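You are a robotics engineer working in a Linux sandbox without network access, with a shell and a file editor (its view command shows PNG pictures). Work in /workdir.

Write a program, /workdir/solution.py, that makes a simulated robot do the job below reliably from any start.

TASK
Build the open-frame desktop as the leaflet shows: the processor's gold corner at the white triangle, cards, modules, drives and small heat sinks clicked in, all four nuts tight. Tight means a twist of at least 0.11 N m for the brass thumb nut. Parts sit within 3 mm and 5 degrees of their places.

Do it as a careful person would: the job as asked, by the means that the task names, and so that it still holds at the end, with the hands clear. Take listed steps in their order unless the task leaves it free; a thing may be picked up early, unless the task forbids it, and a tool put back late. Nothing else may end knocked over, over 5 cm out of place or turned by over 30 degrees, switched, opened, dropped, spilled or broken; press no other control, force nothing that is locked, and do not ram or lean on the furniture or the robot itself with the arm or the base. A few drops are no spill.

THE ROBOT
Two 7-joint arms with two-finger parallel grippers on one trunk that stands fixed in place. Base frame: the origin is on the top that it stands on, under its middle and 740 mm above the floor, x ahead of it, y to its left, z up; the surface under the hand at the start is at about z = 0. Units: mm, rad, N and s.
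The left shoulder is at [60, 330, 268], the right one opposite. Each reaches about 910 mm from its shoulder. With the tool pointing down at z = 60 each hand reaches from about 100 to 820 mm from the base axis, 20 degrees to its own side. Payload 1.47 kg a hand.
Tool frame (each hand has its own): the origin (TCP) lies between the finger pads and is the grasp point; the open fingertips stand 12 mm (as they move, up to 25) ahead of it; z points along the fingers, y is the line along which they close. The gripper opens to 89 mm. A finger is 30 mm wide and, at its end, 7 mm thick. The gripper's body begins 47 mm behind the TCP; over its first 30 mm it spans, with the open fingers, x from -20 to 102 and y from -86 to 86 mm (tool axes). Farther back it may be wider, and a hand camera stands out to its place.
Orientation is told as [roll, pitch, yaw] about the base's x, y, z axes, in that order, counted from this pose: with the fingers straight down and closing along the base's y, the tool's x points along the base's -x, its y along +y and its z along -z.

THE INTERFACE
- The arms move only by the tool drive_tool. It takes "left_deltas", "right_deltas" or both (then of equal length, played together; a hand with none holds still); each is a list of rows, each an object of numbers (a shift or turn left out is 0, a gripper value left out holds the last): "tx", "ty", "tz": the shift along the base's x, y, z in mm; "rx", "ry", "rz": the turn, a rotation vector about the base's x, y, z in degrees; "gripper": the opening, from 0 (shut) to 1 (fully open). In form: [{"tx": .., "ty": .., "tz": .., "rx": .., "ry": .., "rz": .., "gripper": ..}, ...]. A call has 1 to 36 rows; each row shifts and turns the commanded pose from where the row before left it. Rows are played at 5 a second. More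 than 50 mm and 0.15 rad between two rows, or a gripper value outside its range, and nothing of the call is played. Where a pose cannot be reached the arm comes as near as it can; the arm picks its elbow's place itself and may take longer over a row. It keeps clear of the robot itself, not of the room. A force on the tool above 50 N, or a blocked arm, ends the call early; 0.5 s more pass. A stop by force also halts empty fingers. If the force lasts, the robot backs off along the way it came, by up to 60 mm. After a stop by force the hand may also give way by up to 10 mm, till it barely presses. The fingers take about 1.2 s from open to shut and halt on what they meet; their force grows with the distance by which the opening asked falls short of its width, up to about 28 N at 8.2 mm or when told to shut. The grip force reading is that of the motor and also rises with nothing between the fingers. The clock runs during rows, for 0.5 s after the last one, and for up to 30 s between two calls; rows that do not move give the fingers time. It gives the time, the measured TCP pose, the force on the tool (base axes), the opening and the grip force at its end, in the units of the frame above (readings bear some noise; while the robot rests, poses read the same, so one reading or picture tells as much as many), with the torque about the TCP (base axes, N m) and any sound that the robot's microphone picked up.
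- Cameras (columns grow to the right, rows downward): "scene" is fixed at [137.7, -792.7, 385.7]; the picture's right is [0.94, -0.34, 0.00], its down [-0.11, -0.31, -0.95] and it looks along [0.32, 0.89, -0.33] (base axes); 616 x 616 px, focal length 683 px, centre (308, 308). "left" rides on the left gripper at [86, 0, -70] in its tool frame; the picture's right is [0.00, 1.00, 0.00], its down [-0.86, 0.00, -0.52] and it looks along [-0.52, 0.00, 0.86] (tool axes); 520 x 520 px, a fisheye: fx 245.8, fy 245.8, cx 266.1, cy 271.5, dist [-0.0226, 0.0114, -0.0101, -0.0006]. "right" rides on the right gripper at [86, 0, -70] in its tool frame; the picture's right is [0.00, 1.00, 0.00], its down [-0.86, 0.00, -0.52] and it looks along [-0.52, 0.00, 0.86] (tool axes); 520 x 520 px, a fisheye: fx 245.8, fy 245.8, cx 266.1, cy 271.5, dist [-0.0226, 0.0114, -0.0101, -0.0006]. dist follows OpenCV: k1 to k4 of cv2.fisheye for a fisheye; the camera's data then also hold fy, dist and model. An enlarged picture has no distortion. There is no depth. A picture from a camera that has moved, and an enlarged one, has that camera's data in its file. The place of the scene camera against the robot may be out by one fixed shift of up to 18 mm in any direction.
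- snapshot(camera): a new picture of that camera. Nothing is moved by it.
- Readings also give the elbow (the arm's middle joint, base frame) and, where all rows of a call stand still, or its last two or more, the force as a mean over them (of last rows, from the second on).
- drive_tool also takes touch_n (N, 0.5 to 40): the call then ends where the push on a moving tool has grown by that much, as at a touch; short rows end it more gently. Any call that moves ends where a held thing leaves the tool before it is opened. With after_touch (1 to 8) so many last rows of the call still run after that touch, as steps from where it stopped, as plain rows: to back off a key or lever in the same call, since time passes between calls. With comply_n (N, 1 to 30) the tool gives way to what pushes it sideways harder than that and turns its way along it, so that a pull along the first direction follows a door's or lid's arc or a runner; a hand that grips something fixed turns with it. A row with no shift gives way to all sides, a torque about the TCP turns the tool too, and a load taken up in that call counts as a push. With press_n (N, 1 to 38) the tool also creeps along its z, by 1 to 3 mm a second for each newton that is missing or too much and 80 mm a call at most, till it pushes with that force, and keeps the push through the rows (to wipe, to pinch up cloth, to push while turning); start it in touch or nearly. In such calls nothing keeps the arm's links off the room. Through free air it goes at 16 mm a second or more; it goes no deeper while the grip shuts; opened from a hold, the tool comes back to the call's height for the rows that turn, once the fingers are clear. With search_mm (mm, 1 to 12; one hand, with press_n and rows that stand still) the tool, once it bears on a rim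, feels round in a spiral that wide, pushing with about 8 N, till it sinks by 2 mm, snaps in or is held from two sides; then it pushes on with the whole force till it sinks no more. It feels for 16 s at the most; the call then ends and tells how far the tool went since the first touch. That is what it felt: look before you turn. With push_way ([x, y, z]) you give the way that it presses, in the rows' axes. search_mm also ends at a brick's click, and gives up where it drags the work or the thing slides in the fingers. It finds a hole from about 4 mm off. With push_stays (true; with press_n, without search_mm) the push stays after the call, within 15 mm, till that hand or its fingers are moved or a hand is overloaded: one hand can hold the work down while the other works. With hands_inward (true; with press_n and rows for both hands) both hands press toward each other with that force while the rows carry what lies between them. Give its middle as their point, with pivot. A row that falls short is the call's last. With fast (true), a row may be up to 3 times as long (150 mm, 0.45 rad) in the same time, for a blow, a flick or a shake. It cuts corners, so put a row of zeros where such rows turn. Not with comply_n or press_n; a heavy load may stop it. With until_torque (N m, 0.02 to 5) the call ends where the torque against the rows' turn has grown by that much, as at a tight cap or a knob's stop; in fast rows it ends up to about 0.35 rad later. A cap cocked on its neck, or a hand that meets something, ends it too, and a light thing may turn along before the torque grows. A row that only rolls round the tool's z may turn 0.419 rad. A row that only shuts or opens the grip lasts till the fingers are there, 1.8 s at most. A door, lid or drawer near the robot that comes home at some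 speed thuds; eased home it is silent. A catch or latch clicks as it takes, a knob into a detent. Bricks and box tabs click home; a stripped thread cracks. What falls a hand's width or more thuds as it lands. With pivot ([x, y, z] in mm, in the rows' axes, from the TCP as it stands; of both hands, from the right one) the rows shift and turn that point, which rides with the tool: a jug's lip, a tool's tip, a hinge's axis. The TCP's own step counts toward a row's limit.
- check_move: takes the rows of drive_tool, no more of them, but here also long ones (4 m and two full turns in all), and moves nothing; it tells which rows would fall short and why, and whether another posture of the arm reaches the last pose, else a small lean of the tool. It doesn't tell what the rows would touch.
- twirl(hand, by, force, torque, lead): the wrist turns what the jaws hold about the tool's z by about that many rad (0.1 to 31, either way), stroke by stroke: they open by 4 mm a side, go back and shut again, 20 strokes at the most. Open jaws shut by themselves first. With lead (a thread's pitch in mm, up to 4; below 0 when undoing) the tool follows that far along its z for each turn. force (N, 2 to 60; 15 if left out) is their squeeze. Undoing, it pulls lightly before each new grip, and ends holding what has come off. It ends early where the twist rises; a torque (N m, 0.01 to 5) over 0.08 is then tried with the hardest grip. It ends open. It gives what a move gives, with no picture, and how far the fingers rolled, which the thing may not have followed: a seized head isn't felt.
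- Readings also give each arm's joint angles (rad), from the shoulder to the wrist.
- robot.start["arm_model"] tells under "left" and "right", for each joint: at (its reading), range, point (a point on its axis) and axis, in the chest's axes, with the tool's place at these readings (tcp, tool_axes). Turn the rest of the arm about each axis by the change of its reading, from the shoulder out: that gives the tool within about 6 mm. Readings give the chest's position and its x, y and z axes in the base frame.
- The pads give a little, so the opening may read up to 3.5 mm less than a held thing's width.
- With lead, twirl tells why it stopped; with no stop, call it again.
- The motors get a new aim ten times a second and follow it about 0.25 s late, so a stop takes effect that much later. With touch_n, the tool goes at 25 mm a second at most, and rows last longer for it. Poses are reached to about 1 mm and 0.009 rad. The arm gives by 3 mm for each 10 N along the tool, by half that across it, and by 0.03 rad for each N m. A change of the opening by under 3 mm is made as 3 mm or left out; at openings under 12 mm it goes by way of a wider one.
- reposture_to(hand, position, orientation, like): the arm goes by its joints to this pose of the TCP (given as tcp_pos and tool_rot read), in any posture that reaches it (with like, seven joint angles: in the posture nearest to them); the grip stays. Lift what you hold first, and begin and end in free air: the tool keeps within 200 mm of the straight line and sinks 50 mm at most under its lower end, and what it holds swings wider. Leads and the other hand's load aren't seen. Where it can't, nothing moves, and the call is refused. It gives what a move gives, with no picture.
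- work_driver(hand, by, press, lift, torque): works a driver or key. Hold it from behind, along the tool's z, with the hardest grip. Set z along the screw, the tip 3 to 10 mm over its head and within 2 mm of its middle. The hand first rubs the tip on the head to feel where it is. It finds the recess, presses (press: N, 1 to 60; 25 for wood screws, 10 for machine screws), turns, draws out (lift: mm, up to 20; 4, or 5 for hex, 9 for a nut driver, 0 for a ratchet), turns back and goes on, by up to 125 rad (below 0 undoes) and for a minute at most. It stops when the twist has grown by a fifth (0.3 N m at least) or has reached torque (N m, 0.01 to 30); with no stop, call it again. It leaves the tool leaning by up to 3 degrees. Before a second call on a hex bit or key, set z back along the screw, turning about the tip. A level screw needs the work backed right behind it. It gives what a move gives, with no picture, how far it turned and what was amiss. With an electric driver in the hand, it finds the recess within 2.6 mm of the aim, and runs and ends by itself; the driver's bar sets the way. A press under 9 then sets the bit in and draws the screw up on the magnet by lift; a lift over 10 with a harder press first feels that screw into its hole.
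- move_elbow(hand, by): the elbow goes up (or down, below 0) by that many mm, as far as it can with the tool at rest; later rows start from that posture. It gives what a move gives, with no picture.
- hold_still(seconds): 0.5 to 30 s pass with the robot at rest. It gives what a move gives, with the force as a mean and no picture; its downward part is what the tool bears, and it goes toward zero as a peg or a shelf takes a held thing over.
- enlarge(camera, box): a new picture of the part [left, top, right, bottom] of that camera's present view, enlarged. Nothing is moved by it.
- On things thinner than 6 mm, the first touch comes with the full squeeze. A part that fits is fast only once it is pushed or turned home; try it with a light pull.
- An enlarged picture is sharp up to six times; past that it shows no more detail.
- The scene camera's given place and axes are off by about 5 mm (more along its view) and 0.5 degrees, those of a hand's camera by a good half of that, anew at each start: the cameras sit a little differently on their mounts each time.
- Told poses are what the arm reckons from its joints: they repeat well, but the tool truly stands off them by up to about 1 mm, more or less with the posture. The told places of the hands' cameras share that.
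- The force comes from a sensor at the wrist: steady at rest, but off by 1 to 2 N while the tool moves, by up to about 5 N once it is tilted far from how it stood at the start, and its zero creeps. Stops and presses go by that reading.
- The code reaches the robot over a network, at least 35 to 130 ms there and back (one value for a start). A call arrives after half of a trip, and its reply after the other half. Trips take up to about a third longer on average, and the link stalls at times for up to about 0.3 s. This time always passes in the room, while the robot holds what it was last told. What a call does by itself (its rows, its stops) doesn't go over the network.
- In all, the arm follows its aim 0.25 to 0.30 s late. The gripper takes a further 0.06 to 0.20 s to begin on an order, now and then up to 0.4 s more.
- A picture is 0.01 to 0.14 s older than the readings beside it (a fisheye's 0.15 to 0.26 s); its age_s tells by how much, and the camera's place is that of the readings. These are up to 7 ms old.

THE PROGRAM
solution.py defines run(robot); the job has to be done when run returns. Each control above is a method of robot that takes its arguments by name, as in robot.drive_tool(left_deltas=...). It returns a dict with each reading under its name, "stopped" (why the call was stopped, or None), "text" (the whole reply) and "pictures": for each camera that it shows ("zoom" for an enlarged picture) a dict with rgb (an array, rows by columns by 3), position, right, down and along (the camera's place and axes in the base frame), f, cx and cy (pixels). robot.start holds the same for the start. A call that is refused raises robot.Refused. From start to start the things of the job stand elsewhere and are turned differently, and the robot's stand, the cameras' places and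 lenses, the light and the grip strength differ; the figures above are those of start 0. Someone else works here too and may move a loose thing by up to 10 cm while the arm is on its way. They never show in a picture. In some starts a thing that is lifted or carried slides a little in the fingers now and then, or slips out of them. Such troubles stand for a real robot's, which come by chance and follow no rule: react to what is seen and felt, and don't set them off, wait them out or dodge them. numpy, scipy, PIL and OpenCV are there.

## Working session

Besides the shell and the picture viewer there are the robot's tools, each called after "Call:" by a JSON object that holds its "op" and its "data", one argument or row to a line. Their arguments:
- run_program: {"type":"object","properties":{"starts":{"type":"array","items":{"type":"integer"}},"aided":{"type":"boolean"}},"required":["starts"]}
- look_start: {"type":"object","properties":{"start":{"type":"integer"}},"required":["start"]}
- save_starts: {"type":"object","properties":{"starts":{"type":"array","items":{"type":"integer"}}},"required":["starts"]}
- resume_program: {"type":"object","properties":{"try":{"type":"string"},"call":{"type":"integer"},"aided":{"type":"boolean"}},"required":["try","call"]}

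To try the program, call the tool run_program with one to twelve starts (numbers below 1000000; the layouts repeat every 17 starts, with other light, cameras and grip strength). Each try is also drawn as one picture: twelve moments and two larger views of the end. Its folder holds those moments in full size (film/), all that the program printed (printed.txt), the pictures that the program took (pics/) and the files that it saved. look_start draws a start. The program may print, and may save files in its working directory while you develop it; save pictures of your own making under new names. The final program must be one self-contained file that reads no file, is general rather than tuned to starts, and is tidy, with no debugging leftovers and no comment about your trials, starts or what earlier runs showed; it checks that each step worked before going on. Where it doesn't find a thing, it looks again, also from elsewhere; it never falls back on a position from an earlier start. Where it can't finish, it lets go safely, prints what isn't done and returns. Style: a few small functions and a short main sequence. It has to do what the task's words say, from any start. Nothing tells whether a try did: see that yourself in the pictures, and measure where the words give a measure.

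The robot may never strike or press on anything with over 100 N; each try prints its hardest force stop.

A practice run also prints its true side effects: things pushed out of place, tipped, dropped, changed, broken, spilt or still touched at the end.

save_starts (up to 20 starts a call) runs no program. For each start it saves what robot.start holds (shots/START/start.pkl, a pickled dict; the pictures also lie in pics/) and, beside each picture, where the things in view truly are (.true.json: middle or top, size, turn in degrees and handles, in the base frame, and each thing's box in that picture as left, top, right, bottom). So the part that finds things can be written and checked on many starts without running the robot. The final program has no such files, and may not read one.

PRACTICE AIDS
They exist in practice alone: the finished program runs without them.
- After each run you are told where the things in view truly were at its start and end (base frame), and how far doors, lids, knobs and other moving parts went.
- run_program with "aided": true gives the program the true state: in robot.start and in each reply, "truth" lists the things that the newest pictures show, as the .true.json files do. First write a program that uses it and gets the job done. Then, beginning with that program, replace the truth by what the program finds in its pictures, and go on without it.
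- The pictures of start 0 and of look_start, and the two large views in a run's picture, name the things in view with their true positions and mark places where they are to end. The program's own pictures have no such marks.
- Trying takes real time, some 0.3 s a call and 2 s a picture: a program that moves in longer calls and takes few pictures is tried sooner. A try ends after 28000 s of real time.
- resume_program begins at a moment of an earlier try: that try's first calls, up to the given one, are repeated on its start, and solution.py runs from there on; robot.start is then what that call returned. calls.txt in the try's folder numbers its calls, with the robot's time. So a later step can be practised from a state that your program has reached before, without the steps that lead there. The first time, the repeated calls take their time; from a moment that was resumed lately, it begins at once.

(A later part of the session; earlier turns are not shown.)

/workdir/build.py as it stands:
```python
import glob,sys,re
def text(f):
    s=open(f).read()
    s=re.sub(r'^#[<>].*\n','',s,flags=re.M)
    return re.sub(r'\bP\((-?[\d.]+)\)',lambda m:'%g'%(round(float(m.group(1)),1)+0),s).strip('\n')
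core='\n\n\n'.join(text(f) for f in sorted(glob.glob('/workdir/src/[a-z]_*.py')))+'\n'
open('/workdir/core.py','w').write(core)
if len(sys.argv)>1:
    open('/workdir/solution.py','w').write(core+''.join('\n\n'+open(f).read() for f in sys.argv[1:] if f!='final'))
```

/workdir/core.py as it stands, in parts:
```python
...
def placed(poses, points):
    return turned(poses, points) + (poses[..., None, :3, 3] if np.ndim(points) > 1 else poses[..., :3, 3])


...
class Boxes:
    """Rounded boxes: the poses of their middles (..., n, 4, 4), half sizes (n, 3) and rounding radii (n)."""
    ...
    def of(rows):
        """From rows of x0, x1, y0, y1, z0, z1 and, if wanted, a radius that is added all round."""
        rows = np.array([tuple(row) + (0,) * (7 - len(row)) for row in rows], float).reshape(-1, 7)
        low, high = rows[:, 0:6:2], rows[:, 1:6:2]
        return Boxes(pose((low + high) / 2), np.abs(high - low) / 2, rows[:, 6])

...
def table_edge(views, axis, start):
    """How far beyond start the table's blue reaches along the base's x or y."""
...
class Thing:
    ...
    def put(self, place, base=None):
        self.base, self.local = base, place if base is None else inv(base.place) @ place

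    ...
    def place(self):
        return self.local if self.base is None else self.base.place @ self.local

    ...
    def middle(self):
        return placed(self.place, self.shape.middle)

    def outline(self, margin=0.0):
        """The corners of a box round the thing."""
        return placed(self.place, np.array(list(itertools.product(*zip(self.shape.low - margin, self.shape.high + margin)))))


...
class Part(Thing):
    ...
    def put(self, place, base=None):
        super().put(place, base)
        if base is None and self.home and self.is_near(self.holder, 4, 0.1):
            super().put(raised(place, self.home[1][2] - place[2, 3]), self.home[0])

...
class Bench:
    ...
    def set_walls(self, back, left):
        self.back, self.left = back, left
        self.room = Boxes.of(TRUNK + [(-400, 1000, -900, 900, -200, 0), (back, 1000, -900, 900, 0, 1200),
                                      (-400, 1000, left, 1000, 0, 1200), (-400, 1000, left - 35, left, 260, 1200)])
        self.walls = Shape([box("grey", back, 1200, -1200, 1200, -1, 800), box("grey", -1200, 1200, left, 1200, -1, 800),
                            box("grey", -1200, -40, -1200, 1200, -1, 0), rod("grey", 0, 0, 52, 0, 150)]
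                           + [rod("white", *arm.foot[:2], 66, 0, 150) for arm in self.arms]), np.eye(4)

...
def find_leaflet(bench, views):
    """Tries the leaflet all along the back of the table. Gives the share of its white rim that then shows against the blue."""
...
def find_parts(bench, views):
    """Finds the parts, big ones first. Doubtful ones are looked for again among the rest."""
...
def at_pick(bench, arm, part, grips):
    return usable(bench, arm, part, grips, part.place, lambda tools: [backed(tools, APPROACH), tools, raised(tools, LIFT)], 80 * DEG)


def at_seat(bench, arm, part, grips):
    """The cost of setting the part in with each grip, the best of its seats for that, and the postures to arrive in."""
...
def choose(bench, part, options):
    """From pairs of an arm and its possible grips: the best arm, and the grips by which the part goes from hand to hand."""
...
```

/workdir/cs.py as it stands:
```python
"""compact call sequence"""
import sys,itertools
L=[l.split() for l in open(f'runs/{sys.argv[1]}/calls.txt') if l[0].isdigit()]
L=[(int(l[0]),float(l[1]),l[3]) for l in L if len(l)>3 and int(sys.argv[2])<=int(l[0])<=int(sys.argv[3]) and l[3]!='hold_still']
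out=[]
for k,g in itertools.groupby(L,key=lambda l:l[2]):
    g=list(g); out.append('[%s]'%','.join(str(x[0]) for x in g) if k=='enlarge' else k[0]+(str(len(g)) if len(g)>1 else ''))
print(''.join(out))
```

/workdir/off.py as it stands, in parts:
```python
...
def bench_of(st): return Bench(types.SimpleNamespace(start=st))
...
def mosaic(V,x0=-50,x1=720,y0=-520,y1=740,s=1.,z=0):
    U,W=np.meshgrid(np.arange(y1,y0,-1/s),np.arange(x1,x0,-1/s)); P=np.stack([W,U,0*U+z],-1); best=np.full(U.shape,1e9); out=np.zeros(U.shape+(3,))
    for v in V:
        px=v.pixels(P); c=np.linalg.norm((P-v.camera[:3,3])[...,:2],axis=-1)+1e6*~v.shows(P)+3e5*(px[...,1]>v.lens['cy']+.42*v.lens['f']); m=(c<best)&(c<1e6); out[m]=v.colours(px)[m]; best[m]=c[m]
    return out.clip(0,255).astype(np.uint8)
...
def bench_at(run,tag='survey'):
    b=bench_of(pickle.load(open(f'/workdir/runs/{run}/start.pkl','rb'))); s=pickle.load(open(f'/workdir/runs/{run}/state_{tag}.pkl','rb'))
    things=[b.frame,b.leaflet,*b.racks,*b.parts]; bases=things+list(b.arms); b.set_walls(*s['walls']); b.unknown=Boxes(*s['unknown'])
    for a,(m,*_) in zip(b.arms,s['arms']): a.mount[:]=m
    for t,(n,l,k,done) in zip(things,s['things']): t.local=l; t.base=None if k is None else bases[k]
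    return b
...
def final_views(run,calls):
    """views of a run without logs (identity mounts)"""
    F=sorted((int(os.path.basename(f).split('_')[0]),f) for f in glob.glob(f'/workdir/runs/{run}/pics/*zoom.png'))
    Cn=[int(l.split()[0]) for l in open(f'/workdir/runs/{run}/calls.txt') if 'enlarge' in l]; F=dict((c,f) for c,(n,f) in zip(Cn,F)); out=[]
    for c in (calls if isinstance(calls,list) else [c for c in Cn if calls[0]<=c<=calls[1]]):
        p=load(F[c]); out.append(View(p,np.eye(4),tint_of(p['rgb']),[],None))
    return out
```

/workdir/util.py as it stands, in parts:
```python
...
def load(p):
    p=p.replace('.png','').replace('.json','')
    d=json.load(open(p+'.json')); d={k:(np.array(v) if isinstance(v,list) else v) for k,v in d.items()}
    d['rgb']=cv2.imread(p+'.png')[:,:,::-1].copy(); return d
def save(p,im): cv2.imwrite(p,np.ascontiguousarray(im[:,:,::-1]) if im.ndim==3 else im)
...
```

```bash
cd /workdir; grep -n "walls\|follow\|^choose\|=====" runs/039_start117/dev.txt | cut -c1-170 | head -90; ls -la --time-style=full-iso runs/039_start117 | cut -c30-
```

```text
48:walls 739.4263977706659 595.0
49:===== 0 processor
56:choose processor left [(30.8, [0.0, 0.0, 26.0], [0.0, 0.0, -1.0], 1.4)] (0.1s)
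70:choose processor left [(31.8, [0.0, 0.0, 26.0], [0.0, 0.01, -1.0], 0.0)] (0.0s)
94:===== 1 chipset heat sink
100:choose chipset heat sink left [(34.0, [0.0, 0.0, 30.0], [0.0, 0.0, -1.0], 1.0)] (0.7s)
112:choose chipset heat sink left [(35.0, [0.0, 0.0, 31.0], [0.0, 0.0, -1.0], 0.0)] (0.1s)
147:===== 2 regulator heat sink
154:choose regulator heat sink left [(22.0, [0.0, 22.0, 11.0], [0.0, -1.0, 0.0], 0.8), (56.0, [0.0, 0.0, 29.0], [0.0, 0.0, -1.0], 5.1)] (6.3s)
167:choose regulator heat sink left [(23.0, [0.0, 23.0, 11.0], [0.0, -1.0, 0.0], 0.0), (56.0, [0.0, 0.0, 29.0], [0.0, 0.0, -1.0], 4.3)] (0.4s)
181:choose regulator heat sink right [(57.0, [1.0, 0.0, 29.0], [0.0, 0.0, -1.0], 0.0)] (0.0s)
209:===== 3 processor cooler
214:choose processor cooler left [(60.0, [0.0, 0.0, 25.0], [0.0, 0.0, -1.0], 0.8)] (0.7s)
226:choose processor cooler left [(61.0, [0.0, 0.0, 26.0], [0.01, 0.0, -1.0], 0.0)] (0.0s)
248:===== 4 cooler fan
254:choose cooler fan left [(60.0, [5.0, 0.0, 28.0], [-0.26, 0.0, -0.97], 1.5)] (0.4s)
266:choose cooler fan left [(61.0, [16.0, 0.0, 26.0], [-0.71, 0.0, -0.7], 0.0)] (0.1s)
294:===== 5 thumb nut
300:choose thumb nut right [(17.6, [0.0, 0.0, 30.0], [0.0, 0.0, -1.0], 1.7)] (4.1s)
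310:choose thumb nut right [(19.0, [1.0, 0.0, 32.0], [-0.01, -0.01, -1.0], 0.0)] (0.2s)
369:===== 6 thumb nut
374:choose thumb nut right [(17.6, [3.0, 5.0, 29.0], [-0.13, -0.22, -0.97], 2.2)] (2.8s)
384:choose thumb nut right [(18.6, [4.0, 5.0, 30.0], [-0.14, -0.23, -0.96], 0.0)] (0.2s)
448:===== 7 thumb nut
453:choose thumb nut left [(17.6, [0.0, 0.0, 30.0], [0.0, 0.0, -1.0], 1.7)] (3.8s)
465:choose thumb nut left [(19.0, [0.0, 0.0, 31.0], [-0.01, 0.01, -1.0], 0.0)] (0.2s)
524:===== 8 thumb nut
530:choose thumb nut right [(17.6, [0.0, 0.0, 30.0], [0.0, 0.0, -1.0], 1.7)] (2.8s)
540:choose thumb nut right [(19.0, [1.0, 0.0, 31.0], [0.0, -0.01, -1.0], 0.0)] (0.2s)
709:===== 9 memory stick
716:choose memory stick left [(6.6, [0.0, 0.0, 39.0], [0.0, 0.0, -1.0], 0.8)] (0.1s)
726:choose memory stick left [(7.8, [-1.0, 0.0, 40.0], [0.0, 0.0, -1.0], 0.0)] (0.0s)
756:follow frame [0.6, -0.4, 0.3, 0.2, 0.0, 0.2]
757:follow parts rack [0.4, 0.2, 0.2, 0.0, 0.0, 0.0]
758:follow card rack [-0.3, -0.8, 0.1, 0.0, 0.0, 0.2]
786:follow frame [0.1, -0.1, 0.2, 0.1, 0.0, 0.0]
787:follow parts rack [0.1, 0.0, 0.2, 0.0, 0.0, 0.0]
788:follow card rack [0.1, 0.0, 0.1, 0.0, 0.0, 0.0]
799:choose memory stick left [(6.6, [0.0, 50.0, -9.0], [0.0, -0.26, 0.97], 2.3), (6.6, [0.0, 0.0, 39.0], [0.0, 0.0, -1.0], 6.4)] (2.0s)
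837:follow frame [-0.2, -0.3, 0.2, 0.1, 0.0, -0.1]
838:follow parts rack [-0.1, 0.0, 0.1, 0.0, 0.0, 0.0]
839:follow card rack [0.0, 0.0, 0.1, 0.0, 0.0, 0.0]
867:follow frame [0.1, 0.0, 0.1, 0.1, 0.0, 0.0]
868:follow parts rack [0.1, 0.1, 0.1, 0.0, 0.0, 0.0]
869:follow card rack [0.0, -0.1, 0.2, 0.0, 0.0, -0.1]
881:choose memory stick left [(6.6, [0.0, 50.0, -9.0], [0.0, -0.26, 0.97], 3.1), (6.6, [0.0, 0.0, 39.0], [0.0, 0.0, -1.0], 7.2)] (2.1s)
918:follow frame [0.1, 0.0, 0.1, 0.0, 0.0, 0.0]
919:follow parts rack [-0.1, 0.0, 0.1, 0.0, 0.0, 0.0]
920:follow card rack [0.1, 0.2, 0.1, 0.0, 0.0, 0.0]
931:choose memory stick left [(6.6, [0.0, 49.0, -12.0], [0.0, 0.26, 0.97], 4.5), (6.6, [0.0, 0.0, 39.0], [0.0, 0.0, -1.0], 8.6)] (1.9s)
941:choose memory stick left [(7.8, [1.0, 48.0, -13.0], [0.0, 0.26, 0.97], 0.0), (6.6, [0.0, 0.0, 39.0], [0.0, 0.0, -1.0], 4.1)] (0.3s)
958:choose memory stick right [(7.8, [0.0, 0.0, 38.0], [0.0, 0.01, -1.0], 0.0)] (0.0s)
989:===== 10 memory stick
996:choose memory stick left [(6.6, [0.0, 0.0, 39.0], [0.0, 0.0, -1.0], 0.9)] (0.2s)
1007:choose memory stick left [(7.8, [-1.0, 0.0, 40.0], [0.0, 0.0, -1.0], 0.0)] (0.0s)
1030:===== 11 coin cell
1036:choose coin cell left [(3.2, [0.0, 0.0, 38.0], [0.0, 0.0, -1.0], 2.6)] (0.3s)
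1047:choose coin cell left [(4.2, [0.0, 0.0, 39.0], [0.0, 0.0, -1.0], 0.0)] (0.0s)
1068:===== 12 power module
1074:choose power module right [(52.0, [0.0, 0.0, 42.0], [0.0, 0.0, -1.0], 1.2)] (0.2s)
1085:choose power module right [(53.0, [0.0, 0.0, 43.0], [-0.02, 0.0, -1.0], 0.0)] (0.1s)
1108:===== 13 flash module
1114:choose flash module left [(6.2, [0.0, 0.0, 54.0], [0.0, 0.0, -1.0], 1.1)] (0.4s)
1127:choose flash module left [(7.8, [-1.0, 1.0, 54.0], [0.01, -0.02, -1.0], 0.0)] (0.0s)
1151:===== 14 network card
1156:choose network card left [(10.6, [4.0, 17.0, 53.0], [0.0, -0.26, -0.97], 2.4)] (0.1s)
1167:choose network card left [(11.4, [4.0, 17.0, 54.0], [0.0, -0.27, -0.96], 0.0)] (0.0s)
1194:===== 15 graphics card
1199:choose graphics card left [(47.7, [32.0, 4.0, 36.0], [-1.0, 0.0, 0.0], 1.4), (15.4, [7.0, -36.0, 55.0], [0.0, 0.0, -1.0], 6.0)] (1.4s)
1209:choose graphics card left [(48.6, [32.0, 5.0, 36.0], [-1.0, -0.01, 0.0], 0.0), (15.4, [7.0, -36.0, 55.0], [0.0, 0.0, -1.0], 4.6)] (0.2s)
1225:choose graphics card right [(16.2, [6.0, -36.0, 55.0], [0.0, 0.0, -1.0], 0.0)] (0.0s)
1256:===== 16 orange disk drive
1261:choose orange disk drive right [(11.6, [0.0, 0.0, 101.0], [0.0, 0.0, -1.0], 1.3)] (0.1s)
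1271:choose orange disk drive right [(12.6, [0.0, 0.0, 101.0], [0.0, -0.01, -1.0], 0.0)] (0.0s)
1297:===== 17 teal disk drive
1303:choose teal disk drive right [(11.6, [0.0, 0.0, 101.0], [0.0, 0.0, -1.0], 1.3)] (0.2s)
1313:choose teal disk drive right [(12.6, [0.0, 0.0, 101.0], [0.01, 0.0, -1.0], 0.0)] (0.0s)
1345:follow frame [0.8, -0.9, -0.1, 0.0, 0.0, 0.2]
1346:follow parts rack [-0.3, -0.9, 0.0, 0.0, 0.0, -0.4]
1347:follow card rack [0.3, 0.2, 0.1, 0.0, 0.0, 0.1]
1375:follow frame [0.0, 0.0, -0.1, 0.0, 0.0, 0.0]
1376:follow parts rack [-0.2, -0.1, 0.0, 0.0, 0.0, 0.0]
1377:follow card rack [0.0, 0.1, 0.1, 0.0, 0.0, 0.0]
1404:follow frame [-0.1, -0.2, 0.0, 0.0, 0.0, 0.0]
1405:follow parts rack [0.1, 0.0, 0.1, 0.0, 0.0, 0.0]
1406:follow card rack [-0.1, 0.0, 0.2, 0.0, 0.0, -0.1]
1446:follow frame [0.2, 0.0, 0.0, 0.0, 0.0, 0.0]
1447:follow parts rack [0.0, 0.1, 0.0, 0.0, 0.0, 0.0]
1448:follow card rack [0.1, -0.1, 0.1, 0.0, 0.0, 0.1]
1477:follow frame [0.0, 0.2, 0.0, 0.0, 0.0, 0.0]

 4096 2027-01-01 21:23:50.447939249 +0000 .
 4096 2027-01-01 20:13:02.103760061 +0000 ..
48500 1970-01-01 00:00:00.000000000 +0000 calls.txt
58367 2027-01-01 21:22:49.175936665 +0000 dev.txt
 4096 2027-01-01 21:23:49.347939203 +0000 film
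81147 1970-01-01 00:00:00.000000000 +0000 film.png
12288 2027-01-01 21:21:47.943934082 +0000 ov
36864 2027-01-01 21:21:47.740135901 +0000 pics
  345 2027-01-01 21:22:49.175936665 +0000 printed.txt
21586 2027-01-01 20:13:02.111179483 +0000 solution.py
65694 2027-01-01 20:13:03.018581332 +0000 start.pkl
 5779 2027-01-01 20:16:46.526439217 +0000 state_0.pkl
 5779 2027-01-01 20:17:53.388601871 +0000 state_1.pkl
 5788 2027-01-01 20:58:50.549740218 +0000 state_10.pkl
 5788 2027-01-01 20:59:56.666298328 +0000 state_11.pkl
 5788 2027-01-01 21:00:56.234760035 +0000 state_12.pkl
 5788 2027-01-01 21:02:37.108233795 +0000 state_13.pkl
 5788 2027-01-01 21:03:40.760264442 +0000 state_14.pkl
 5789 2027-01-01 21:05:05.523085630 +0000 state_15.pkl
 5790 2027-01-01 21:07:07.670230346 +0000 state_16.pkl
 5790 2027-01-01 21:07:58.570483523 +0000 state_17.pkl
 5789 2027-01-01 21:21:10.585283655 +0000 state_18.pkl
 5780 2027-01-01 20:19:05.044905183 +0000 state_2.pkl
 5781 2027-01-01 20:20:49.855779790 +0000 state_3.pkl
 5783 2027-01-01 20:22:26.557051216 +0000 state_4.pkl
 5784 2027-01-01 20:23:40.068433415 +0000 state_5.pkl
 5785 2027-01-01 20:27:41.333031501 +0000 state_6.pkl
 5786 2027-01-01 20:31:23.979525130 +0000 state_7.pkl
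 5787 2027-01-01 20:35:25.547816725 +0000 state_8.pkl
 5788 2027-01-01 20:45:39.571842624 +0000 state_9.pkl
 5787 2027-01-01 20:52:55.849077586 +0000 state_s1020.pkl
 5787 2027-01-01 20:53:37.291656388 +0000 state_s1030.pkl
 5787 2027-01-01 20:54:25.726907442 +0000 state_s1051.pkl
 5787 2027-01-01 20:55:31.353689932 +0000 state_s1099.pkl
 5787 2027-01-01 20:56:14.603530637 +0000 state_s1109.pkl
 5789 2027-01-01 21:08:24.530931651 +0000 state_s1495.pkl
 5789 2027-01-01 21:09:24.193760795 +0000 state_s1545.pkl
 5789 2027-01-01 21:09:55.020618654 +0000 state_s1554.pkl
 5789 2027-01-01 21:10:50.439034472 +0000 state_s1602.pkl
 5789 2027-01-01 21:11:17.541767278 +0000 state_s1611.pkl
 5789 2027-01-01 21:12:12.436990332 +0000 state_s1658.pkl
 5789 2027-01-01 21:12:42.727171307 +0000 state_s1669.pkl
 5789 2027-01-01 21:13:05.779609666 +0000 state_s1680.pkl
 5789 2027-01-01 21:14:01.337149163 +0000 state_s1728.pkl
 5789 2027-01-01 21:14:32.345165122 +0000 state_s1738.pkl
 5789 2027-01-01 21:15:35.015284367 +0000 state_s1786.pkl
 5789 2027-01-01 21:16:03.484163360 +0000 state_s1795.pkl
 5789 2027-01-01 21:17:02.814136036 +0000 state_s1845.pkl
 5789 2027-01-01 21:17:33.096902756 +0000 state_s1857.pkl
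 5789 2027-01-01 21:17:55.874099897 +0000 state_s1867.pkl
 5789 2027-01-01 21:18:52.310915784 +0000 state_s1915.pkl
 5789 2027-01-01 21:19:19.475834874 +0000 state_s1924.pkl
 5789 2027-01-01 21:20:20.926299946 +0000 state_s1973.pkl
 5789 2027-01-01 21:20:49.355658421 +0000 state_s1982.pkl
 5787 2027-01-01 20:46:13.456164963 +0000 state_s777.pkl
 5787 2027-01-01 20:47:14.195846615 +0000 state_s826.pkl
 5787 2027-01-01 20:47:54.374697725 +0000 state_s836.pkl
 5787 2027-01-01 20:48:50.730559474 +0000 state_s883.pkl
 5787 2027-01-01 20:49:30.538752397 +0000 state_s893.pkl
 5787 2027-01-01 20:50:14.814102185 +0000 state_s915.pkl
 5787 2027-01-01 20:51:12.765032505 +0000 state_s963.pkl
 5787 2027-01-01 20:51:55.298414027 +0000 state_s973.pkl
 5779 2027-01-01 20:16:45.189965161 +0000 state_survey.pkl
60607 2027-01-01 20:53:17.265107094 +0000 stray_1020.pkl
33398 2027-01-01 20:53:50.493700591 +0000 stray_1030.pkl
90628 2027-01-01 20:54:39.107056832 +0000 stray_1051.pkl
52833 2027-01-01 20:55:52.155868461 +0000 stray_1099.pkl
23188 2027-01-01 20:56:26.821465805 +0000 stray_1109.pkl
85838 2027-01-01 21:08:37.530154409 +0000 stray_1495.pkl
72608 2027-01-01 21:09:41.057614857 +0000 stray_1545.pkl
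31992 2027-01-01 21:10:06.343014273 +0000 stray_1554.pkl
90456 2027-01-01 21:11:04.978293612 +0000 stray_1602.pkl
69771 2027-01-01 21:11:27.879488392 +0000 stray_1611.pkl
01191 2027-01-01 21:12:24.797059683 +0000 stray_1658.pkl
05691 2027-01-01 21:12:51.697044733 +0000 stray_1669.pkl
27118 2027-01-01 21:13:15.206428188 +0000 stray_1680.pkl
90947 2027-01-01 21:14:16.108210728 +0000 stray_1728.pkl
46214 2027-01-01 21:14:42.856910321 +0000 stray_1738.pkl
78582 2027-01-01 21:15:48.675918929 +0000 stray_1786.pkl
74228 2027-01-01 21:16:13.861546132 +0000 stray_1795.pkl
71298 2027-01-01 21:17:14.347922542 +0000 stray_1845.pkl
47401 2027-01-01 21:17:42.090674838 +0000 stray_1857.pkl
06425 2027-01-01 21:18:05.231556120 +0000 stray_1867.pkl
68737 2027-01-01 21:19:05.839927245 +0000 stray_1915.pkl
35271 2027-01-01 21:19:30.279928276 +0000 stray_1924.pkl
55507 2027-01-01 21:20:34.803930997 +0000 stray_1973.pkl
15979 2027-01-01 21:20:59.805164485 +0000 stray_1982.pkl
60687 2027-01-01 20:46:25.949426619 +0000 stray_777.pkl
51234 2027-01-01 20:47:35.791847526 +0000 stray_826.pkl
38547 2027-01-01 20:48:07.998792900 +0000 stray_836.pkl
56633 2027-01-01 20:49:12.391851600 +0000 stray_883.pkl
49260 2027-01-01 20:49:42.769420595 +0000 stray_893.pkl
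01611 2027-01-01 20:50:27.293678971 +0000 stray_915.pkl
44974 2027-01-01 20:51:33.897657570 +0000 stray_963.pkl
28252 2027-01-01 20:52:08.638763459 +0000 stray_973.pkl
64388 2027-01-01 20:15:13.739900531 +0000 views.pkl
```

```bash
cd /workdir; awk '/^===== 1[6-8] teal/,0' runs/039_start117/dev.txt | grep -v " repos \| hold_ " | cut -c1-220 | head -120
```

```text
===== 17 teal disk drive
STATE 17 call 1466 real 3296 cpu 604
search teal disk drive r22 q0.60 at [555.7, -301.9, 61.4] up [0.0, 0.01, 1.0] err  (0.6s)
choose teal disk drive right [(11.6, [0.0, 0.0, 101.0], [0.0, 0.0, -1.0], 1.3)] (0.2s)
  1474 t3052 drive r 1x{gripper: 0.22} {} -> [483.6, -242.9, 218.0] F [0.4, -0.8, -0.5] g 20.0 
  fit take #1477 q0.57 d [-0.59, 0.18, 0.06] [-0.2, 0.4, -0.2] f734 err 
  1478 t3057 drive r 2x{tx: 0.19, ty: 0.47, tz: -19.94, rx: -0.16, ry: 0.4, rz: -0.22} {} -> [555.2, -302.0, 154.1] F [0.1, -1.1, 0.1] g 20.0 
  1479 t3060 drive r 12x{ty: -0.07, tz: -45.0} {touch_n: 5} -> [555.2, -302.0, 109.6] F [0.1, -1.2, 0.2] g 20.0 
  1480 t3062 drive r 1x{gripper: 0.0} {} -> [555.2, -302.1, 109.6] F [0.2, -1.4, 0.2] g 11.6 
  1481 t3063 drive r 5x{tx: 0.07, ty: -0.44, tz: 22.63, rx: 0.08, ry: -0.17, rz: -0.17} {touch_n: np.float64(5.362967544189379)} -> [554.9, -301.7, 132.2] F [-0.1, -1.3, -1.2] g 11.6 
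  1482 t3064 drive r 3x{tz: 38.0} {} -> [554.6, -301.9, 169.9] F [0.1, -1.3, -1.0] g 11.6 
  fit check_hold #1484 q0.35 d [-0.16, -0.27, -0.45] [-0.3, 0.4, 0.2] f438 err 
choose teal disk drive right [(12.6, [0.0, 0.0, 101.0], [0.01, 0.0, -1.0], 0.0)] (0.0s)
     UNLIKE [0.79, 0.05, 0.0, 2.12, 0.0, 0.97, -0.81] [0.52, 0.07, 0.06, 2.07, 0.0, 1.01, -1.01] from [0.04, 0.1, 0.02, 1.97, 0.0, 1.07, -1.41]
     TEXT head pan, tilt: [0.147, 1.079] | heard: thud | stopped (right hand): the held thing left the tool; the commanded pose is now the measured one
SAY teal disk drive: the teal disk drive slipped out of the fingers
STATE s1495 call 1495 real 3322 cpu 608
  truth []
search teal disk drive r22 q0.08 at [489.6, -92.6, 62.0] up [0.97, 0.09, 0.23] err  (13.0s)
  1498 t3096 drive l 1x{gripper: 1.0} {} -> [182.9, 409.3, 303.4] F [0.5, 1.4, -1.2] g 88.8 
  1528 t3131 drive r 1x{gripper: 1.0} {} -> [169.6, -179.7, 309.6] F [-0.4, -1.3, 0.2] g 88.8 
follow frame [0.8, -0.9, -0.1, 0.0, 0.0, 0.2]
follow parts rack [-0.3, -0.9, 0.0, 0.0, 0.0, -0.4]
follow card rack [0.3, 0.2, 0.1, 0.0, 0.0, 0.1]
STATE s1545 call 1545 real 3381 cpu 625
  truth []
search teal disk drive r600 q0.17 at [537.3, -295.0, 38.1] up [0.33, -0.62, -0.71] err  (16.9s)
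STATE s1554 call 1554 real 3412 cpu 643
  truth []
search teal disk drive r22 q0.12 at [553.0, -290.0, 23.1] up [-0.74, -0.67, 0.02] err  (11.3s)
follow frame [0.0, 0.0, -0.1, 0.0, 0.0, 0.0]
follow parts rack [-0.2, -0.1, 0.0, 0.0, 0.0, 0.0]
follow card rack [0.0, 0.1, 0.1, 0.0, 0.0, 0.0]
STATE s1602 call 1602 real 3467 cpu 658
  truth []
search teal disk drive r600 q0.13 at [566.2, -264.3, 30.8] up [-0.92, -0.38, 0.08] err  (14.5s)
STATE s1611 call 1611 real 3495 cpu 673
  truth []
search teal disk drive r22 q0.17 at [556.6, -251.3, 34.8] up [-0.15, -0.41, -0.9] err  (10.3s)
follow frame [-0.1, -0.2, 0.0, 0.0, 0.0, 0.0]
follow parts rack [0.1, 0.0, 0.1, 0.0, 0.0, 0.0]
follow card rack [-0.1, 0.0, 0.2, 0.0, 0.0, -0.1]
STATE s1658 call 1658 real 3549 cpu 688
  truth []
search teal disk drive r600 q0.26 at [378.4, 601.0, -29.1] up [-0.91, -0.29, -0.29] err  (12.4s)
STATE s1669 call 1669 real 3580 cpu 702
  truth []
search teal disk drive r22 q0.18 at [337.9, 582.3, 33.2] up [-0.94, -0.33, 0.04] err  (9.0s)
locate TROUBLE the teal disk drive was not found
SAY teal disk drive: the teal disk drive was not found
STATE s1680 call 1680 real 3603 cpu 712
  truth []
search teal disk drive r22 q0.14 at [300.3, 583.5, 33.6] up [-0.96, -0.28, -0.01] err  (9.4s)
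follow frame [0.2, 0.0, 0.0, 0.0, 0.0, 0.0]
follow parts rack [0.0, 0.1, 0.0, 0.0, 0.0, 0.0]
follow card rack [0.1, -0.1, 0.1, 0.0, 0.0, 0.1]
STATE s1728 call 1728 real 3658 cpu 725
  truth []
search teal disk drive r600 q0.15 at [565.7, -300.7, 13.3] up [-0.89, 0.37, -0.28] err  (14.8s)
STATE s1738 call 1738 real 3689 cpu 740
  truth []
search teal disk drive r22 q0.16 at [565.1, -270.3, 31.3] up [-0.91, -0.42, 0.0] err  (10.5s)
follow frame [0.0, 0.2, 0.0, 0.0, 0.0, 0.0]
follow parts rack [0.1, -0.2, 0.0, 0.0, 0.0, 0.0]
follow card rack [-0.1, 0.0, 0.1, 0.0, 0.0, 0.0]
STATE s1786 call 1786 real 3752 cpu 754
  truth []
search teal disk drive r600 q0.13 at [522.8, -268.3, 132.1] up [-0.38, 0.68, -0.63] err  (13.7s)
STATE s1795 call 1795 real 3781 cpu 768
  truth []
search teal disk drive r22 q0.17 at [557.6, -247.6, 37.1] up [-0.76, -0.65, 0.04] err  (10.4s)
follow frame [0.0, 0.2, 0.0, 0.0, 0.0, 0.0]
follow parts rack [0.0, 0.3, 0.1, 0.0, 0.0, 0.0]
follow card rack [-0.2, 0.3, 0.2, 0.0, 0.0, 0.0]
STATE s1845 call 1845 real 3840 cpu 784
  truth []
search teal disk drive r600 q0.17 at [520.6, 582.3, 28.8] up [-0.93, -0.3, 0.21] err  (11.5s)
STATE s1857 call 1857 real 3870 cpu 797
  truth []
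search teal disk drive r22 q0.14 at [538.2, 573.6, 47.3] up [-0.93, 0.35, -0.1] err  (9.0s)
locate TROUBLE the teal disk drive was not found
SAY teal disk drive: the teal disk drive was not found
STATE s1867 call 1867 real 3893 cpu 806
  truth []
search teal disk drive r22 q0.07 at [555.5, -264.1, 19.8] up [-0.71, 0.7, 0.0] err  (9.4s)
follow frame [0.0, -0.1, 0.0, 0.0, 0.0, 0.0]
follow parts rack [-0.1, -0.2, 0.0, 0.0, 0.0, 0.0]
follow card rack [0.2, -0.1, 0.0, 0.0, 0.0, 0.0]
STATE s1915 call 1915 real 3949 cpu 819
  truth []
search teal disk drive r600 q0.13 at [559.1, -252.3, 40.2] up [-0.81, -0.58, 0.0] err  (13.5s)
STATE s1924 call 1924 real 3977 cpu 833
  truth []
search teal disk drive r22 q0.18 at [544.4, -286.0, 32.5] up [-0.93, 0.36, 0.01] err  (10.8s)
follow frame [-0.1, -0.1, 0.0, 0.0, 0.0, 0.0]
follow parts rack [0.0, 0.0, 0.0, 0.0, 0.0, 0.0]
follow card rack [0.0, -0.1, 0.0, 0.0, 0.0, 0.0]
STATE s1973 call 1973 real 4038 cpu 847
  truth []
search teal disk drive r600 q0.15 at [516.6, -309.5, 51.8] up [-0.05, -0.99, -0.11] err  (13.9s)
STATE s1982 call 1982 real 4066 cpu 862
  truth []
search teal disk drive r22 q0.12 at [544.2, -267.8, 38.8] up [-0.76, -0.65, -0.01] err  (10.5s)
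GAVE UP
RESULT False
===== 18 purple disk drive
STATE 18 call 1987 real 4088 cpu 873
search purple disk drive r22 q0.40 at [465.0, -293.0, 61.9] up [0.0, 0.0, 1.0] err  (0.5s)
choose purple disk drive right [(11.6, [0.0, 0.0, 101.0], [0.0, 0.0, -1.0], 1.3)] (0.3s)
  1995 t3923 drive r 1x{gripper: 0.22} {} -> [442.2, -261.8, 238.8] F [0.2, -1.0, -0.1] g 19.2 
  fit take #1998 q0.40 d [-0.08, -0.59, 0.08] [-0.3, 0.1, -0.1] f736 err 
  1999 t3927 drive r 2x{tx: 0.21, ty: 0.03, tz: -19.92, rx: -0.34, ry: 0.14, rz: -0.06} {} -> [465.2, -293.0, 153.6] F [0.1, -0.8, 0.1] g 19.2 
  2000 t3930 drive r 12x{ty: -0.15, tz: -45.0} {touch_n: 5} -> [464.7, -293.1, 110.1] F [0.0, -0.9, 0.4] g 19.2 
  2001 t3931 drive r 1x{gripper: 0.0} {} -> [464.8, -293.1, 110.0] F [0.1, -1.0, 0.3] g 11.6 
  2002 t3933 drive r 5x{tx: -0.14, ty: 0.37, tz: 23.02, rx: 0.05, ry: 0.27, rz: 0.19} {touch_n: np.float64(5.46296754418938)} -> [465.0, -293.0, 132.7] F [0.1, -0.8, -0.8] g 11.6 
  2003 t3934 drive r 3x{tz: 38.0} {} -> [464.9, -292.8, 170.9] F [0.1, -1.0, -1.1] g 11.6 
  fit check_hold #2005 q0.35 d [-0.2, -0.22, -1.22] [-0.4, 0.1, 0.2] f441 err 
choose purple disk drive right [(12.6, [0.0, 1.0, 101.0], [0.0, -0.01, -1.0], 0.0)] (0.0s)
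  fit check_hold #2009 q0.23 d [-0.06, 0.15, 0.0] [-0.3, 0.3, -0.1] f435 err 
  fit check_frame #2011 q0.43 d [-0.49, 0.85, -0.09] [0.1, 0.1, -0.2] f824 err 
```

```bash
cd /workdir; python3 build.py final; python3 cs.py 038_start117 0 330; sed -n 1,48p runs/039_start117/dev.txt | grep -v " repos \| drive "; grep -h "^walls" runs/03[123]*/dev.txt | awk '{printf "%d/%d ", $2,$3}'; cat src/c_vision.py | grep -n "def table_edge" -A32
```

```text
r3[5]r2[9]r[12]r[15]r3[20]r[23]r[26]r2[30]r3[35]r2[39]r[42]r2[46]r[49]r[52]r[55]r[58]r[61]r2[65]r[68]r[71]r2[75]r[78]r[81]r[84]r[87]r2[91]r[94]r2[98]r[101]rdr2[107]d7[116]r3[121,123]d[126,128]d8[139]r2[143]r[146]rdr2[152]d5[159]r2[163,165]d[168,170]d10r[184]d8r3[197]r[200]rdr3[207]d5[214]r4[220]dr[224]d5[231]r7[240,242]d[245,247]d11r[262]r[265]rdr2[271]d5[278]r2[282,284]d[287,289]d7[299]r2[303]r[306]rdr2[312]d5[319]r3[324,326]d[329]
ENV {'OPENBLAS_NUM_THREADS': '1', 'OMP_NUM_THREADS': '1'} 2
search frame r200 q0.44 at [369.2, 138.4, 25.9] up [-0.01, 0.0, 1.0] err  (7.3s)
calibrate left q0.49 [-2.4, 1.4, 0.4, 0.9, -4.3, -0.9] (19.2s)
calibrate right q0.52 [-0.6, 0.4, 3.1, -0.2, -2.2, -0.7] (17.0s)
search parts rack r600 q0.54 at [517.9, -226.3, 15.0] up [0.0, 0.0, 1.0] err  (4.0s)
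search parts rack r22 q0.57 at [517.5, -225.8, 15.0] up [0.0, 0.0, 1.0] err  (2.9s)
search card rack r600 q0.40 at [338.4, 437.4, 22.5] up [0.0, 0.0, 1.0] err  (4.6s)
search card rack r22 q0.35 at [339.0, 438.0, 22.5] up [0.0, 0.0, 1.0] err  (2.3s)
STATE survey call 92 real 222 cpu 126
walls 739.4263977706659 595.0
710/595 0/2 0/1 0/1 0/1 0/1 736/596 0/1 0/1 0/0 0/1 0/1 0/0 0/1 740/596 737/694 690/595 0/0 0/2 711/695 711/595 0/2 737/545 689/646 735/594 708/595 687/544 713/594 0/2 736/546 737/595 0/2 0/2 707/695 739/596 689/596 0/1 737/694 0/2 711/595 0/2 737/545 0/1 0/0 0/0 686/643 714/594 0/2 736/595 0/2 457:def table_edge(views, axis, start):
458-    """How far beyond start the table's blue reaches along the base's x or y."""
459-    along, across = np.meshgrid(np.arange(start, max(860.0, start + 60)), np.arange(250, 680, 5) if axis else np.arange(-350, 650, 8))
460-    points = np.stack([across, along, 0 * along] if axis else [along, across, 0 * along], -1)
461-    blue = np.zeros(along.shape, bool)
462-    for view in views:
463-        rgb = view.colours(view.pixels(points))
464-        blue |= view.shows(points) & (likeness(rgb * 122 / (rgb[..., 1:2] + 1), 0) > 0.05) & (rgb[..., 2] > 50)
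465-    share = np.convolve(blue.mean(0), np.ones(5) / 5, "same")
466-    drop = share[:-45] - np.lib.stride_tricks.sliding_window_view(share[6:], 40).max(1)
467-    return along[0, np.argmax(drop) + 3]
```

```bash
cd /workdir; cat > t55.py <<'E'
from off import *
import sys,time
run='038_start117'
b=bench_of(pickle.load(open('runs/039_start117/start.pkl','rb'))); s=pickle.load(open('runs/039_start117/state_survey.pkl','rb'))
V=final_views(run,(0,92)); print(len(V))
Cn=[int(l.split()[0]) for l in open(f'runs/{run}/calls.txt') if 'enlarge' in l]; print(Cn[:30])
first=[a.first_view for a in b.arms]
print('left0',b.left)
for k,v in enumerate(V):
    pos=v.told[:3,3]; a=0 if k<4 else 1 if k<8 else None
    if a is None: a=0 if (placed(v.told,300*Z)[1]>0) else 1
    v.mount=s['arms'][a][0]
b.frame.put(s['things'][0][1])
sh=find_leaflet(b,first); print(sh,b.leaflet.place[:3,3].round(),'039:',s['things'][1][1][:3,3].round())
W=V[8:23]
print('back',table_edge(W,0,b.leaflet.place[0,3]+120),'left',table_edge(W,1,b.left-40)+6)
save('v/a.png',mosaic(W,x1=860))
print([ (n,None if l is None else l[:3,3].round().tolist(),k) for n,l,k,d in s['things']])
E
python3 t55.py
```

```text
26
[5, 9, 12, 15, 20, 23, 26, 30, 35, 39, 42, 46, 49, 52, 55, 58, 61, 65, 68, 71, 75, 78, 81, 84, 87, 91, 94, 98, 101, 107]
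left0 592.0
0.625086117926791 [543. 155.   0.] 039: [543. 152.   0.]
back 713.9524132273126 left 595.0
[('frame', [370.0, 136.0, 1.0], None), ('leaflet', [543.0, 152.0, 0.0], None), ('parts rack', [483.0, -162.0, -0.0], None), ('card rack', [337.0, 413.0, 0.0], None), ('processor', [0.0, 0.0, 18.0], 2), ('chipset heat sink', [277.0, -308.0, 0.0], None), ('regulator heat sink', [364.0, -288.0, 8.0], None), ('processor cooler', [318.0, -105.0, 0.0], None), ('cooler fan', [172.0, -305.0, -0.0], None), ('thumb nut', [183.0, -81.0, 0.0], None), ('thumb nut', [175.0, -181.0, -0.0], None), ('thumb nut', [311.0, -208.0, -0.0], None), ('thumb nut', [131.0, -63.0, 0.0], None), ('memory stick', [44.0, 0.0, 8.0], 3), ('memory stick', [0.0, 0.0, 8.0], 3), ('coin cell', [-35.0, 75.0, 8.0], 2), ('power module', [55.0, 70.0, 8.0], 2), ('flash module', [10.0, 75.0, 8.0], 2), ('network card', [409.0, 542.0, 8.0], None), ('graphics card', [426.0, 466.0, 7.0], None), ('orange disk drive', [132.0, 40.0, 8.0], 2), ('teal disk drive', [132.0, 85.0, 8.0], 2), ('purple disk drive', [132.0, -5.0, 8.0], 2)]
```

View /workdir/v/a.png

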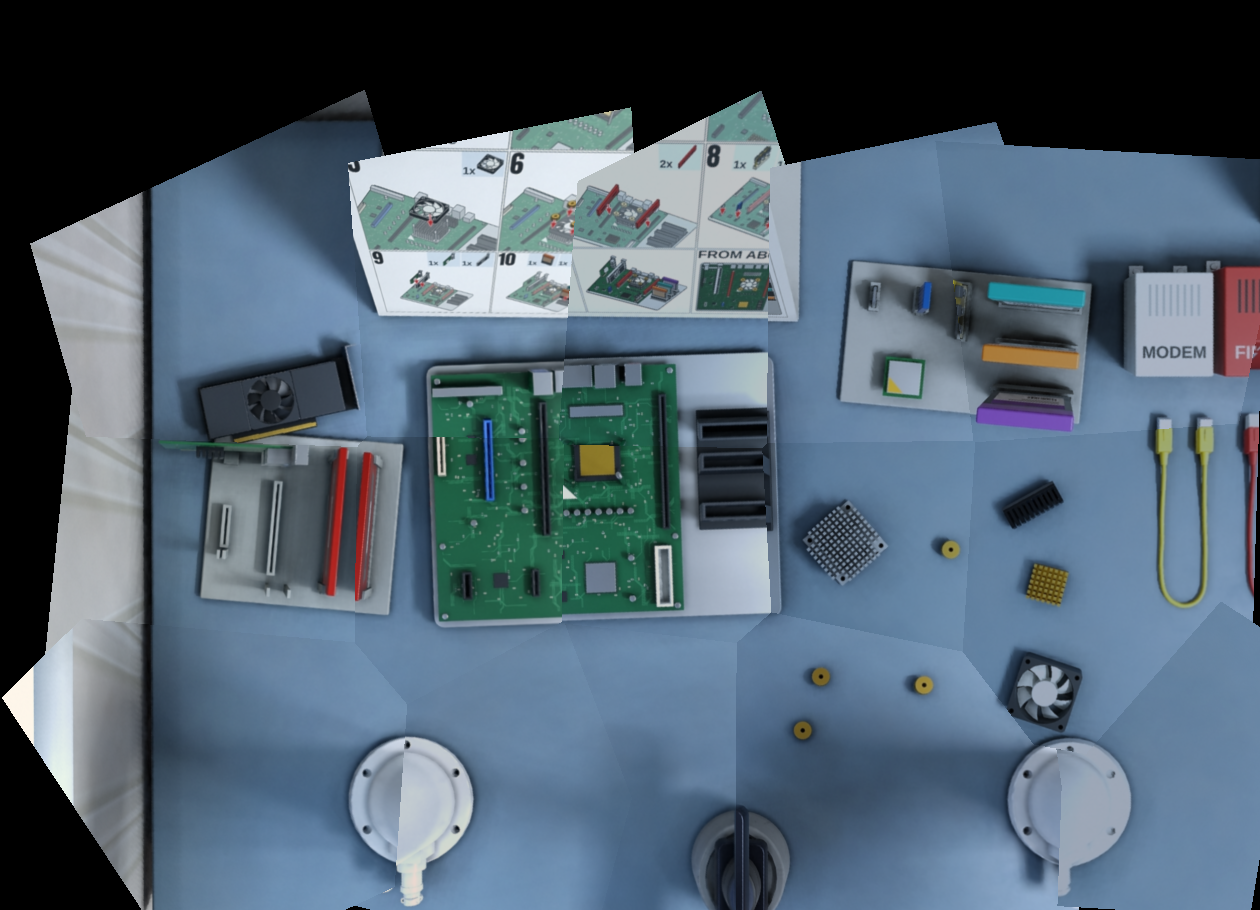

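```bash
cd /workdir; cat > t56.py <<'E'
from off import *
import sys,time
B=bench_at('039_start117','11'); part=B.parts[11]
for back in (666,680,700,714,725,739):
    B.set_walls(back,595); right=B.racks[0].outline()[:,1].min()
    B.unknown = Boxes.of([(back - 260, back, -900, right - 8, 0, 60), (back - 145, back, -900, right - 130, 0, 260)])
    out=[]
    for p in B.parts[11:14]:
        picks=[(a,at_pick(B,a,p,p.grips)[0]) for a in B.arms]
        try: arm,ch=choose(B,p,picks); r=(arm.side[0],len(ch))
        except Trouble: r='-'
        out.append(([int(np.isfinite(g.costs).sum()) for a,g in picks],r))
    print(back,out)
for run in sorted(glob.glob('runs/03[123]_*')):
    try: s=pickle.load(open(run+'/state_survey.pkl','rb'))
    except Exception: continue
    print(run[5:],np.round(s['walls']),s['things'][1][1][:2,3].round(),round(s['walls'][0]-s['things'][1][1][0,3]),end=' | ')
E
python3 t56.py; grep -n "LEAFLET" src/f_models.py
```

```text
666 [([60, 60], ('l', 1)), ([238, 333], ('r', 1)), ([519, 568], ('l', 1))]
680 [([63, 75], ('l', 1)), ([238, 335], ('r', 1)), ([531, 580], ('l', 1))]
700 [([63, 87], ('l', 1)), ([238, 335], ('r', 1)), ([536, 585], ('l', 1))]
714 [([63, 87], ('l', 1)), ([238, 335], ('r', 1)), ([536, 659], ('l', 1))]
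725 [([63, 87], ('l', 1)), ([238, 365], ('r', 1)), ([536, 659], ('l', 1))]
739 [([63, 87], ('l', 1)), ([238, 365], ('r', 1)), ([536, 659], ('l', 1))]
032_start100 [710. 595.] [542. 149.] 168 | 032_start101 [736. 596.] [539. 129.] 197 | 032_start102 [740. 596.] [538. 118.] 202 | 032_start103 [737. 694.] [537. 218.] 200 | 032_start92 [690. 595.] [491. 123.] 199 | 032_start93 [711. 695.] [539. 230.] 172 | 032_start94 [711. 595.] [531. 205.] 180 | 032_start95 [737. 545.] [520. 112.] 217 | 032_start96 [689. 646.] [475. 225.] 214 | 032_start97 [735. 594.] [529. 165.] 206 | 032_start98 [709. 595.] [539. 138.] 170 | 032_start99 [688. 544.] [489.  80.] 199 | 033_start104 [714. 594.] [525. 166.] 189 | 033_start105 [737. 546.] [544.  83.] 193 | 033_start106 [737. 595.] [541. 129.] 196 | 033_start107 [708. 695.] [524. 220.] 184 | 033_start108 [739. 596.] [542. 131.] 197 | 033_start109 [690. 596.] [492. 123.] 198 | 033_start110 [738. 694.] [538. 230.] 200 | 033_start111 [711. 595.] [530. 204.] 181 | 033_start112 [738. 545.] [521. 111.] 217 | 033_start113 [687. 643.] [476. 223.] 211 | 033_start114 [715. 594.] [530. 163.] 185 | 033_start115 [737. 595.] [539. 138.] 198 | 27:#<LEAFLET
28:LEAFLET = [prism("white", [(0, 0), (262, 150), (0, 150)], -212, 212, 1)]
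29:LEAFLET_SLOPE = pose(turn=np.arctan2(150, 262) * Y)
30:LEAFLET_BODY = Boxes.of([(0, 80, -215, 215, -40, 302, 6)]).at(LEAFLET_SLOPE)
```

```bash
cd /workdir; grep -h -o "stopped': '[^']*" runs/03[1-9]*/dev.txt | sed 's/[0-9.]\+/N/g' | sort | uniq -c | sort -rn | head -20; cat > t57.py <<'E'
from off import *
import sys,time
B=bench_at('039_start117','11'); part=B.parts[11]
for bumps in (0,1,2):
  for back in (714,):
    B.set_walls(back,595)
    for a in B.arms: a.bumps=bumps
    out=[]
    for p in B.parts[11:14]:
        picks=[(a,at_pick(B,a,p,p.grips)[0]) for a in B.arms]
        try: arm,ch=choose(B,p,picks); r=(arm.side[0],len(ch))
        except Trouble: r='-'
        out.append(([int(np.isfinite(g.costs).sum()) for a,g in picks],[int(np.isfinite(at_seat(B,a,p,p.grips)[0]).sum()) for a in B.arms],r))
    print(bumps,back,out)
E
python3 t57.py; python3 cs.py 038_start117 330 720
```

```text
    830 stopped': ' the force on the tool changed by as much as was asked;
    116 stopped': ' it sank and bears again, or is held from two sides; th
    104 stopped': 'the twist at the wrist rose to the torque asked for
     28 stopped': ' the arm was blocked (forearm on something outside); th
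     19 stopped': ' the held thing left the tool; the commanded pose is no
      3 stopped': ' the arm was blocked; the commanded pose is now the mea
0 714 [([63, 87], [396, 378], ('l', 1)), ([238, 335], [1388, 1388], ('r', 1)), ([536, 659], [1342, 1328], ('l', 1))]
1 714 [([63, 87], [396, 378], ('l', 1)), ([238, 335], [1388, 1388], ('r', 1)), ([536, 622], [1342, 1328], ('l', 1))]
2 714 [([63, 87], [396, 378], ('l', 1)), ([238, 335], [1388, 1388], ('r', 1)), ([536, 585], [1342, 1328], ('l', 1))]
[331]d9[343]r2[347]r[350]dr[354]d5[361]r4[367]r[370]r[373]r3d[379]r2[383]r[386]r2[390]r[393]r[396]r[399]r[402]r[405]r2d[410]r[413]r[416]r2[420]r[423]r[426]r[429]r[432]r[435]dr[439]d5[446]r2[450,452]d[455,457]d6r[467]d2td2td2td2td2td2td2td2td2td2td2td2r[505]r[508]dr[512]d5[519]r2[523,525]d[528,530]d6r[540]d2td2td2td2td2td2td2td2td2td2td2td2r[578]r[581]r2dr2[588]d5[595]r3[600,602]d[605,607]d6r[617]d2td2td2td2td2td2td2td2td2td2td2td2r2[656]r[659]rdr2[665]d5[672]r[675,677]d[680,682]d6r[692]d2td2td2td2td2td2td2td2td2td
```

```bash
cd /workdir; cat > t58.py <<'E'
from off import *
import sys,time
run='038_start117'
b=bench_of(pickle.load(open('runs/039_start117/start.pkl','rb'))); s=pickle.load(open('runs/039_start117/state_survey.pkl','rb'))
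V=final_views(run,(0,92))
for k,v in enumerate(V):
    a=0 if k<4 else 1 if k<8 else (0 if (placed(v.told,300*Z)[1]>0) else 1)
    v.mount=s['arms'][a][0]
for t,(n,l,k,d) in zip([b.frame,b.leaflet,*b.racks],s['things']): t.local=l
b.set_walls(714,595); back,right=b.back,b.racks[0].outline()[:,1].min()
b.unknown = Boxes.of([(back - 260, back, -900, right - 8, 0, 60), (back - 145, back, -900, right - 130, 0, 260)])
find_parts(b,V[8:])
for p in b.parts: print(p.name,p.middle.round(),p.place[2,:3].round(2))
E
timeout 500 python3 t58.py
```

```text
processor [ 484. -162.   20.] [-0. -0.  1.]
chipset heat sink [ 277. -307.    7.] [ 0. -0.  1.]
regulator heat sink [ 354. -293.    8.] [-0.  1.  0.]
processor cooler [ 318. -105.   13.] [ 0. -0.  1.]
cooler fan [ 172. -304.    7.] [0. 0. 1.]
thumb nut [131. -63.   6.] [-0.  0.  1.]
thumb nut [ 175. -181.    6.] [ 0. -0.  1.]
thumb nut [ 311. -208.    5.] [-0. -0.  1.]
thumb nut [184. -81.   5.] [ 0. -0.  1.]
memory stick [333. 369.  26.] [0. 0. 1.]
memory stick [337. 412.  26.] [-0.  0.  1.]
coin cell [ 561. -134.   18.] [-0.    0.1   0.99]
power module [ 548. -223.   29.] [-0. -0.  1.]
flash module [ 557. -179.   30.] [-0. -0.  1.]
network card [398. 507.  39.] [-0.13 -0.11  0.99]
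graphics card [464. 460.  11.] [ 1.   -0.01 -0.04]
orange disk drive [ 511. -297.   61.] [ 0. -0.  1.]
teal disk drive [ 556. -301.   61.] [-0.  0.  1.]
purple disk drive [ 467. -293.   61.] [-0. -0.  1.]
```

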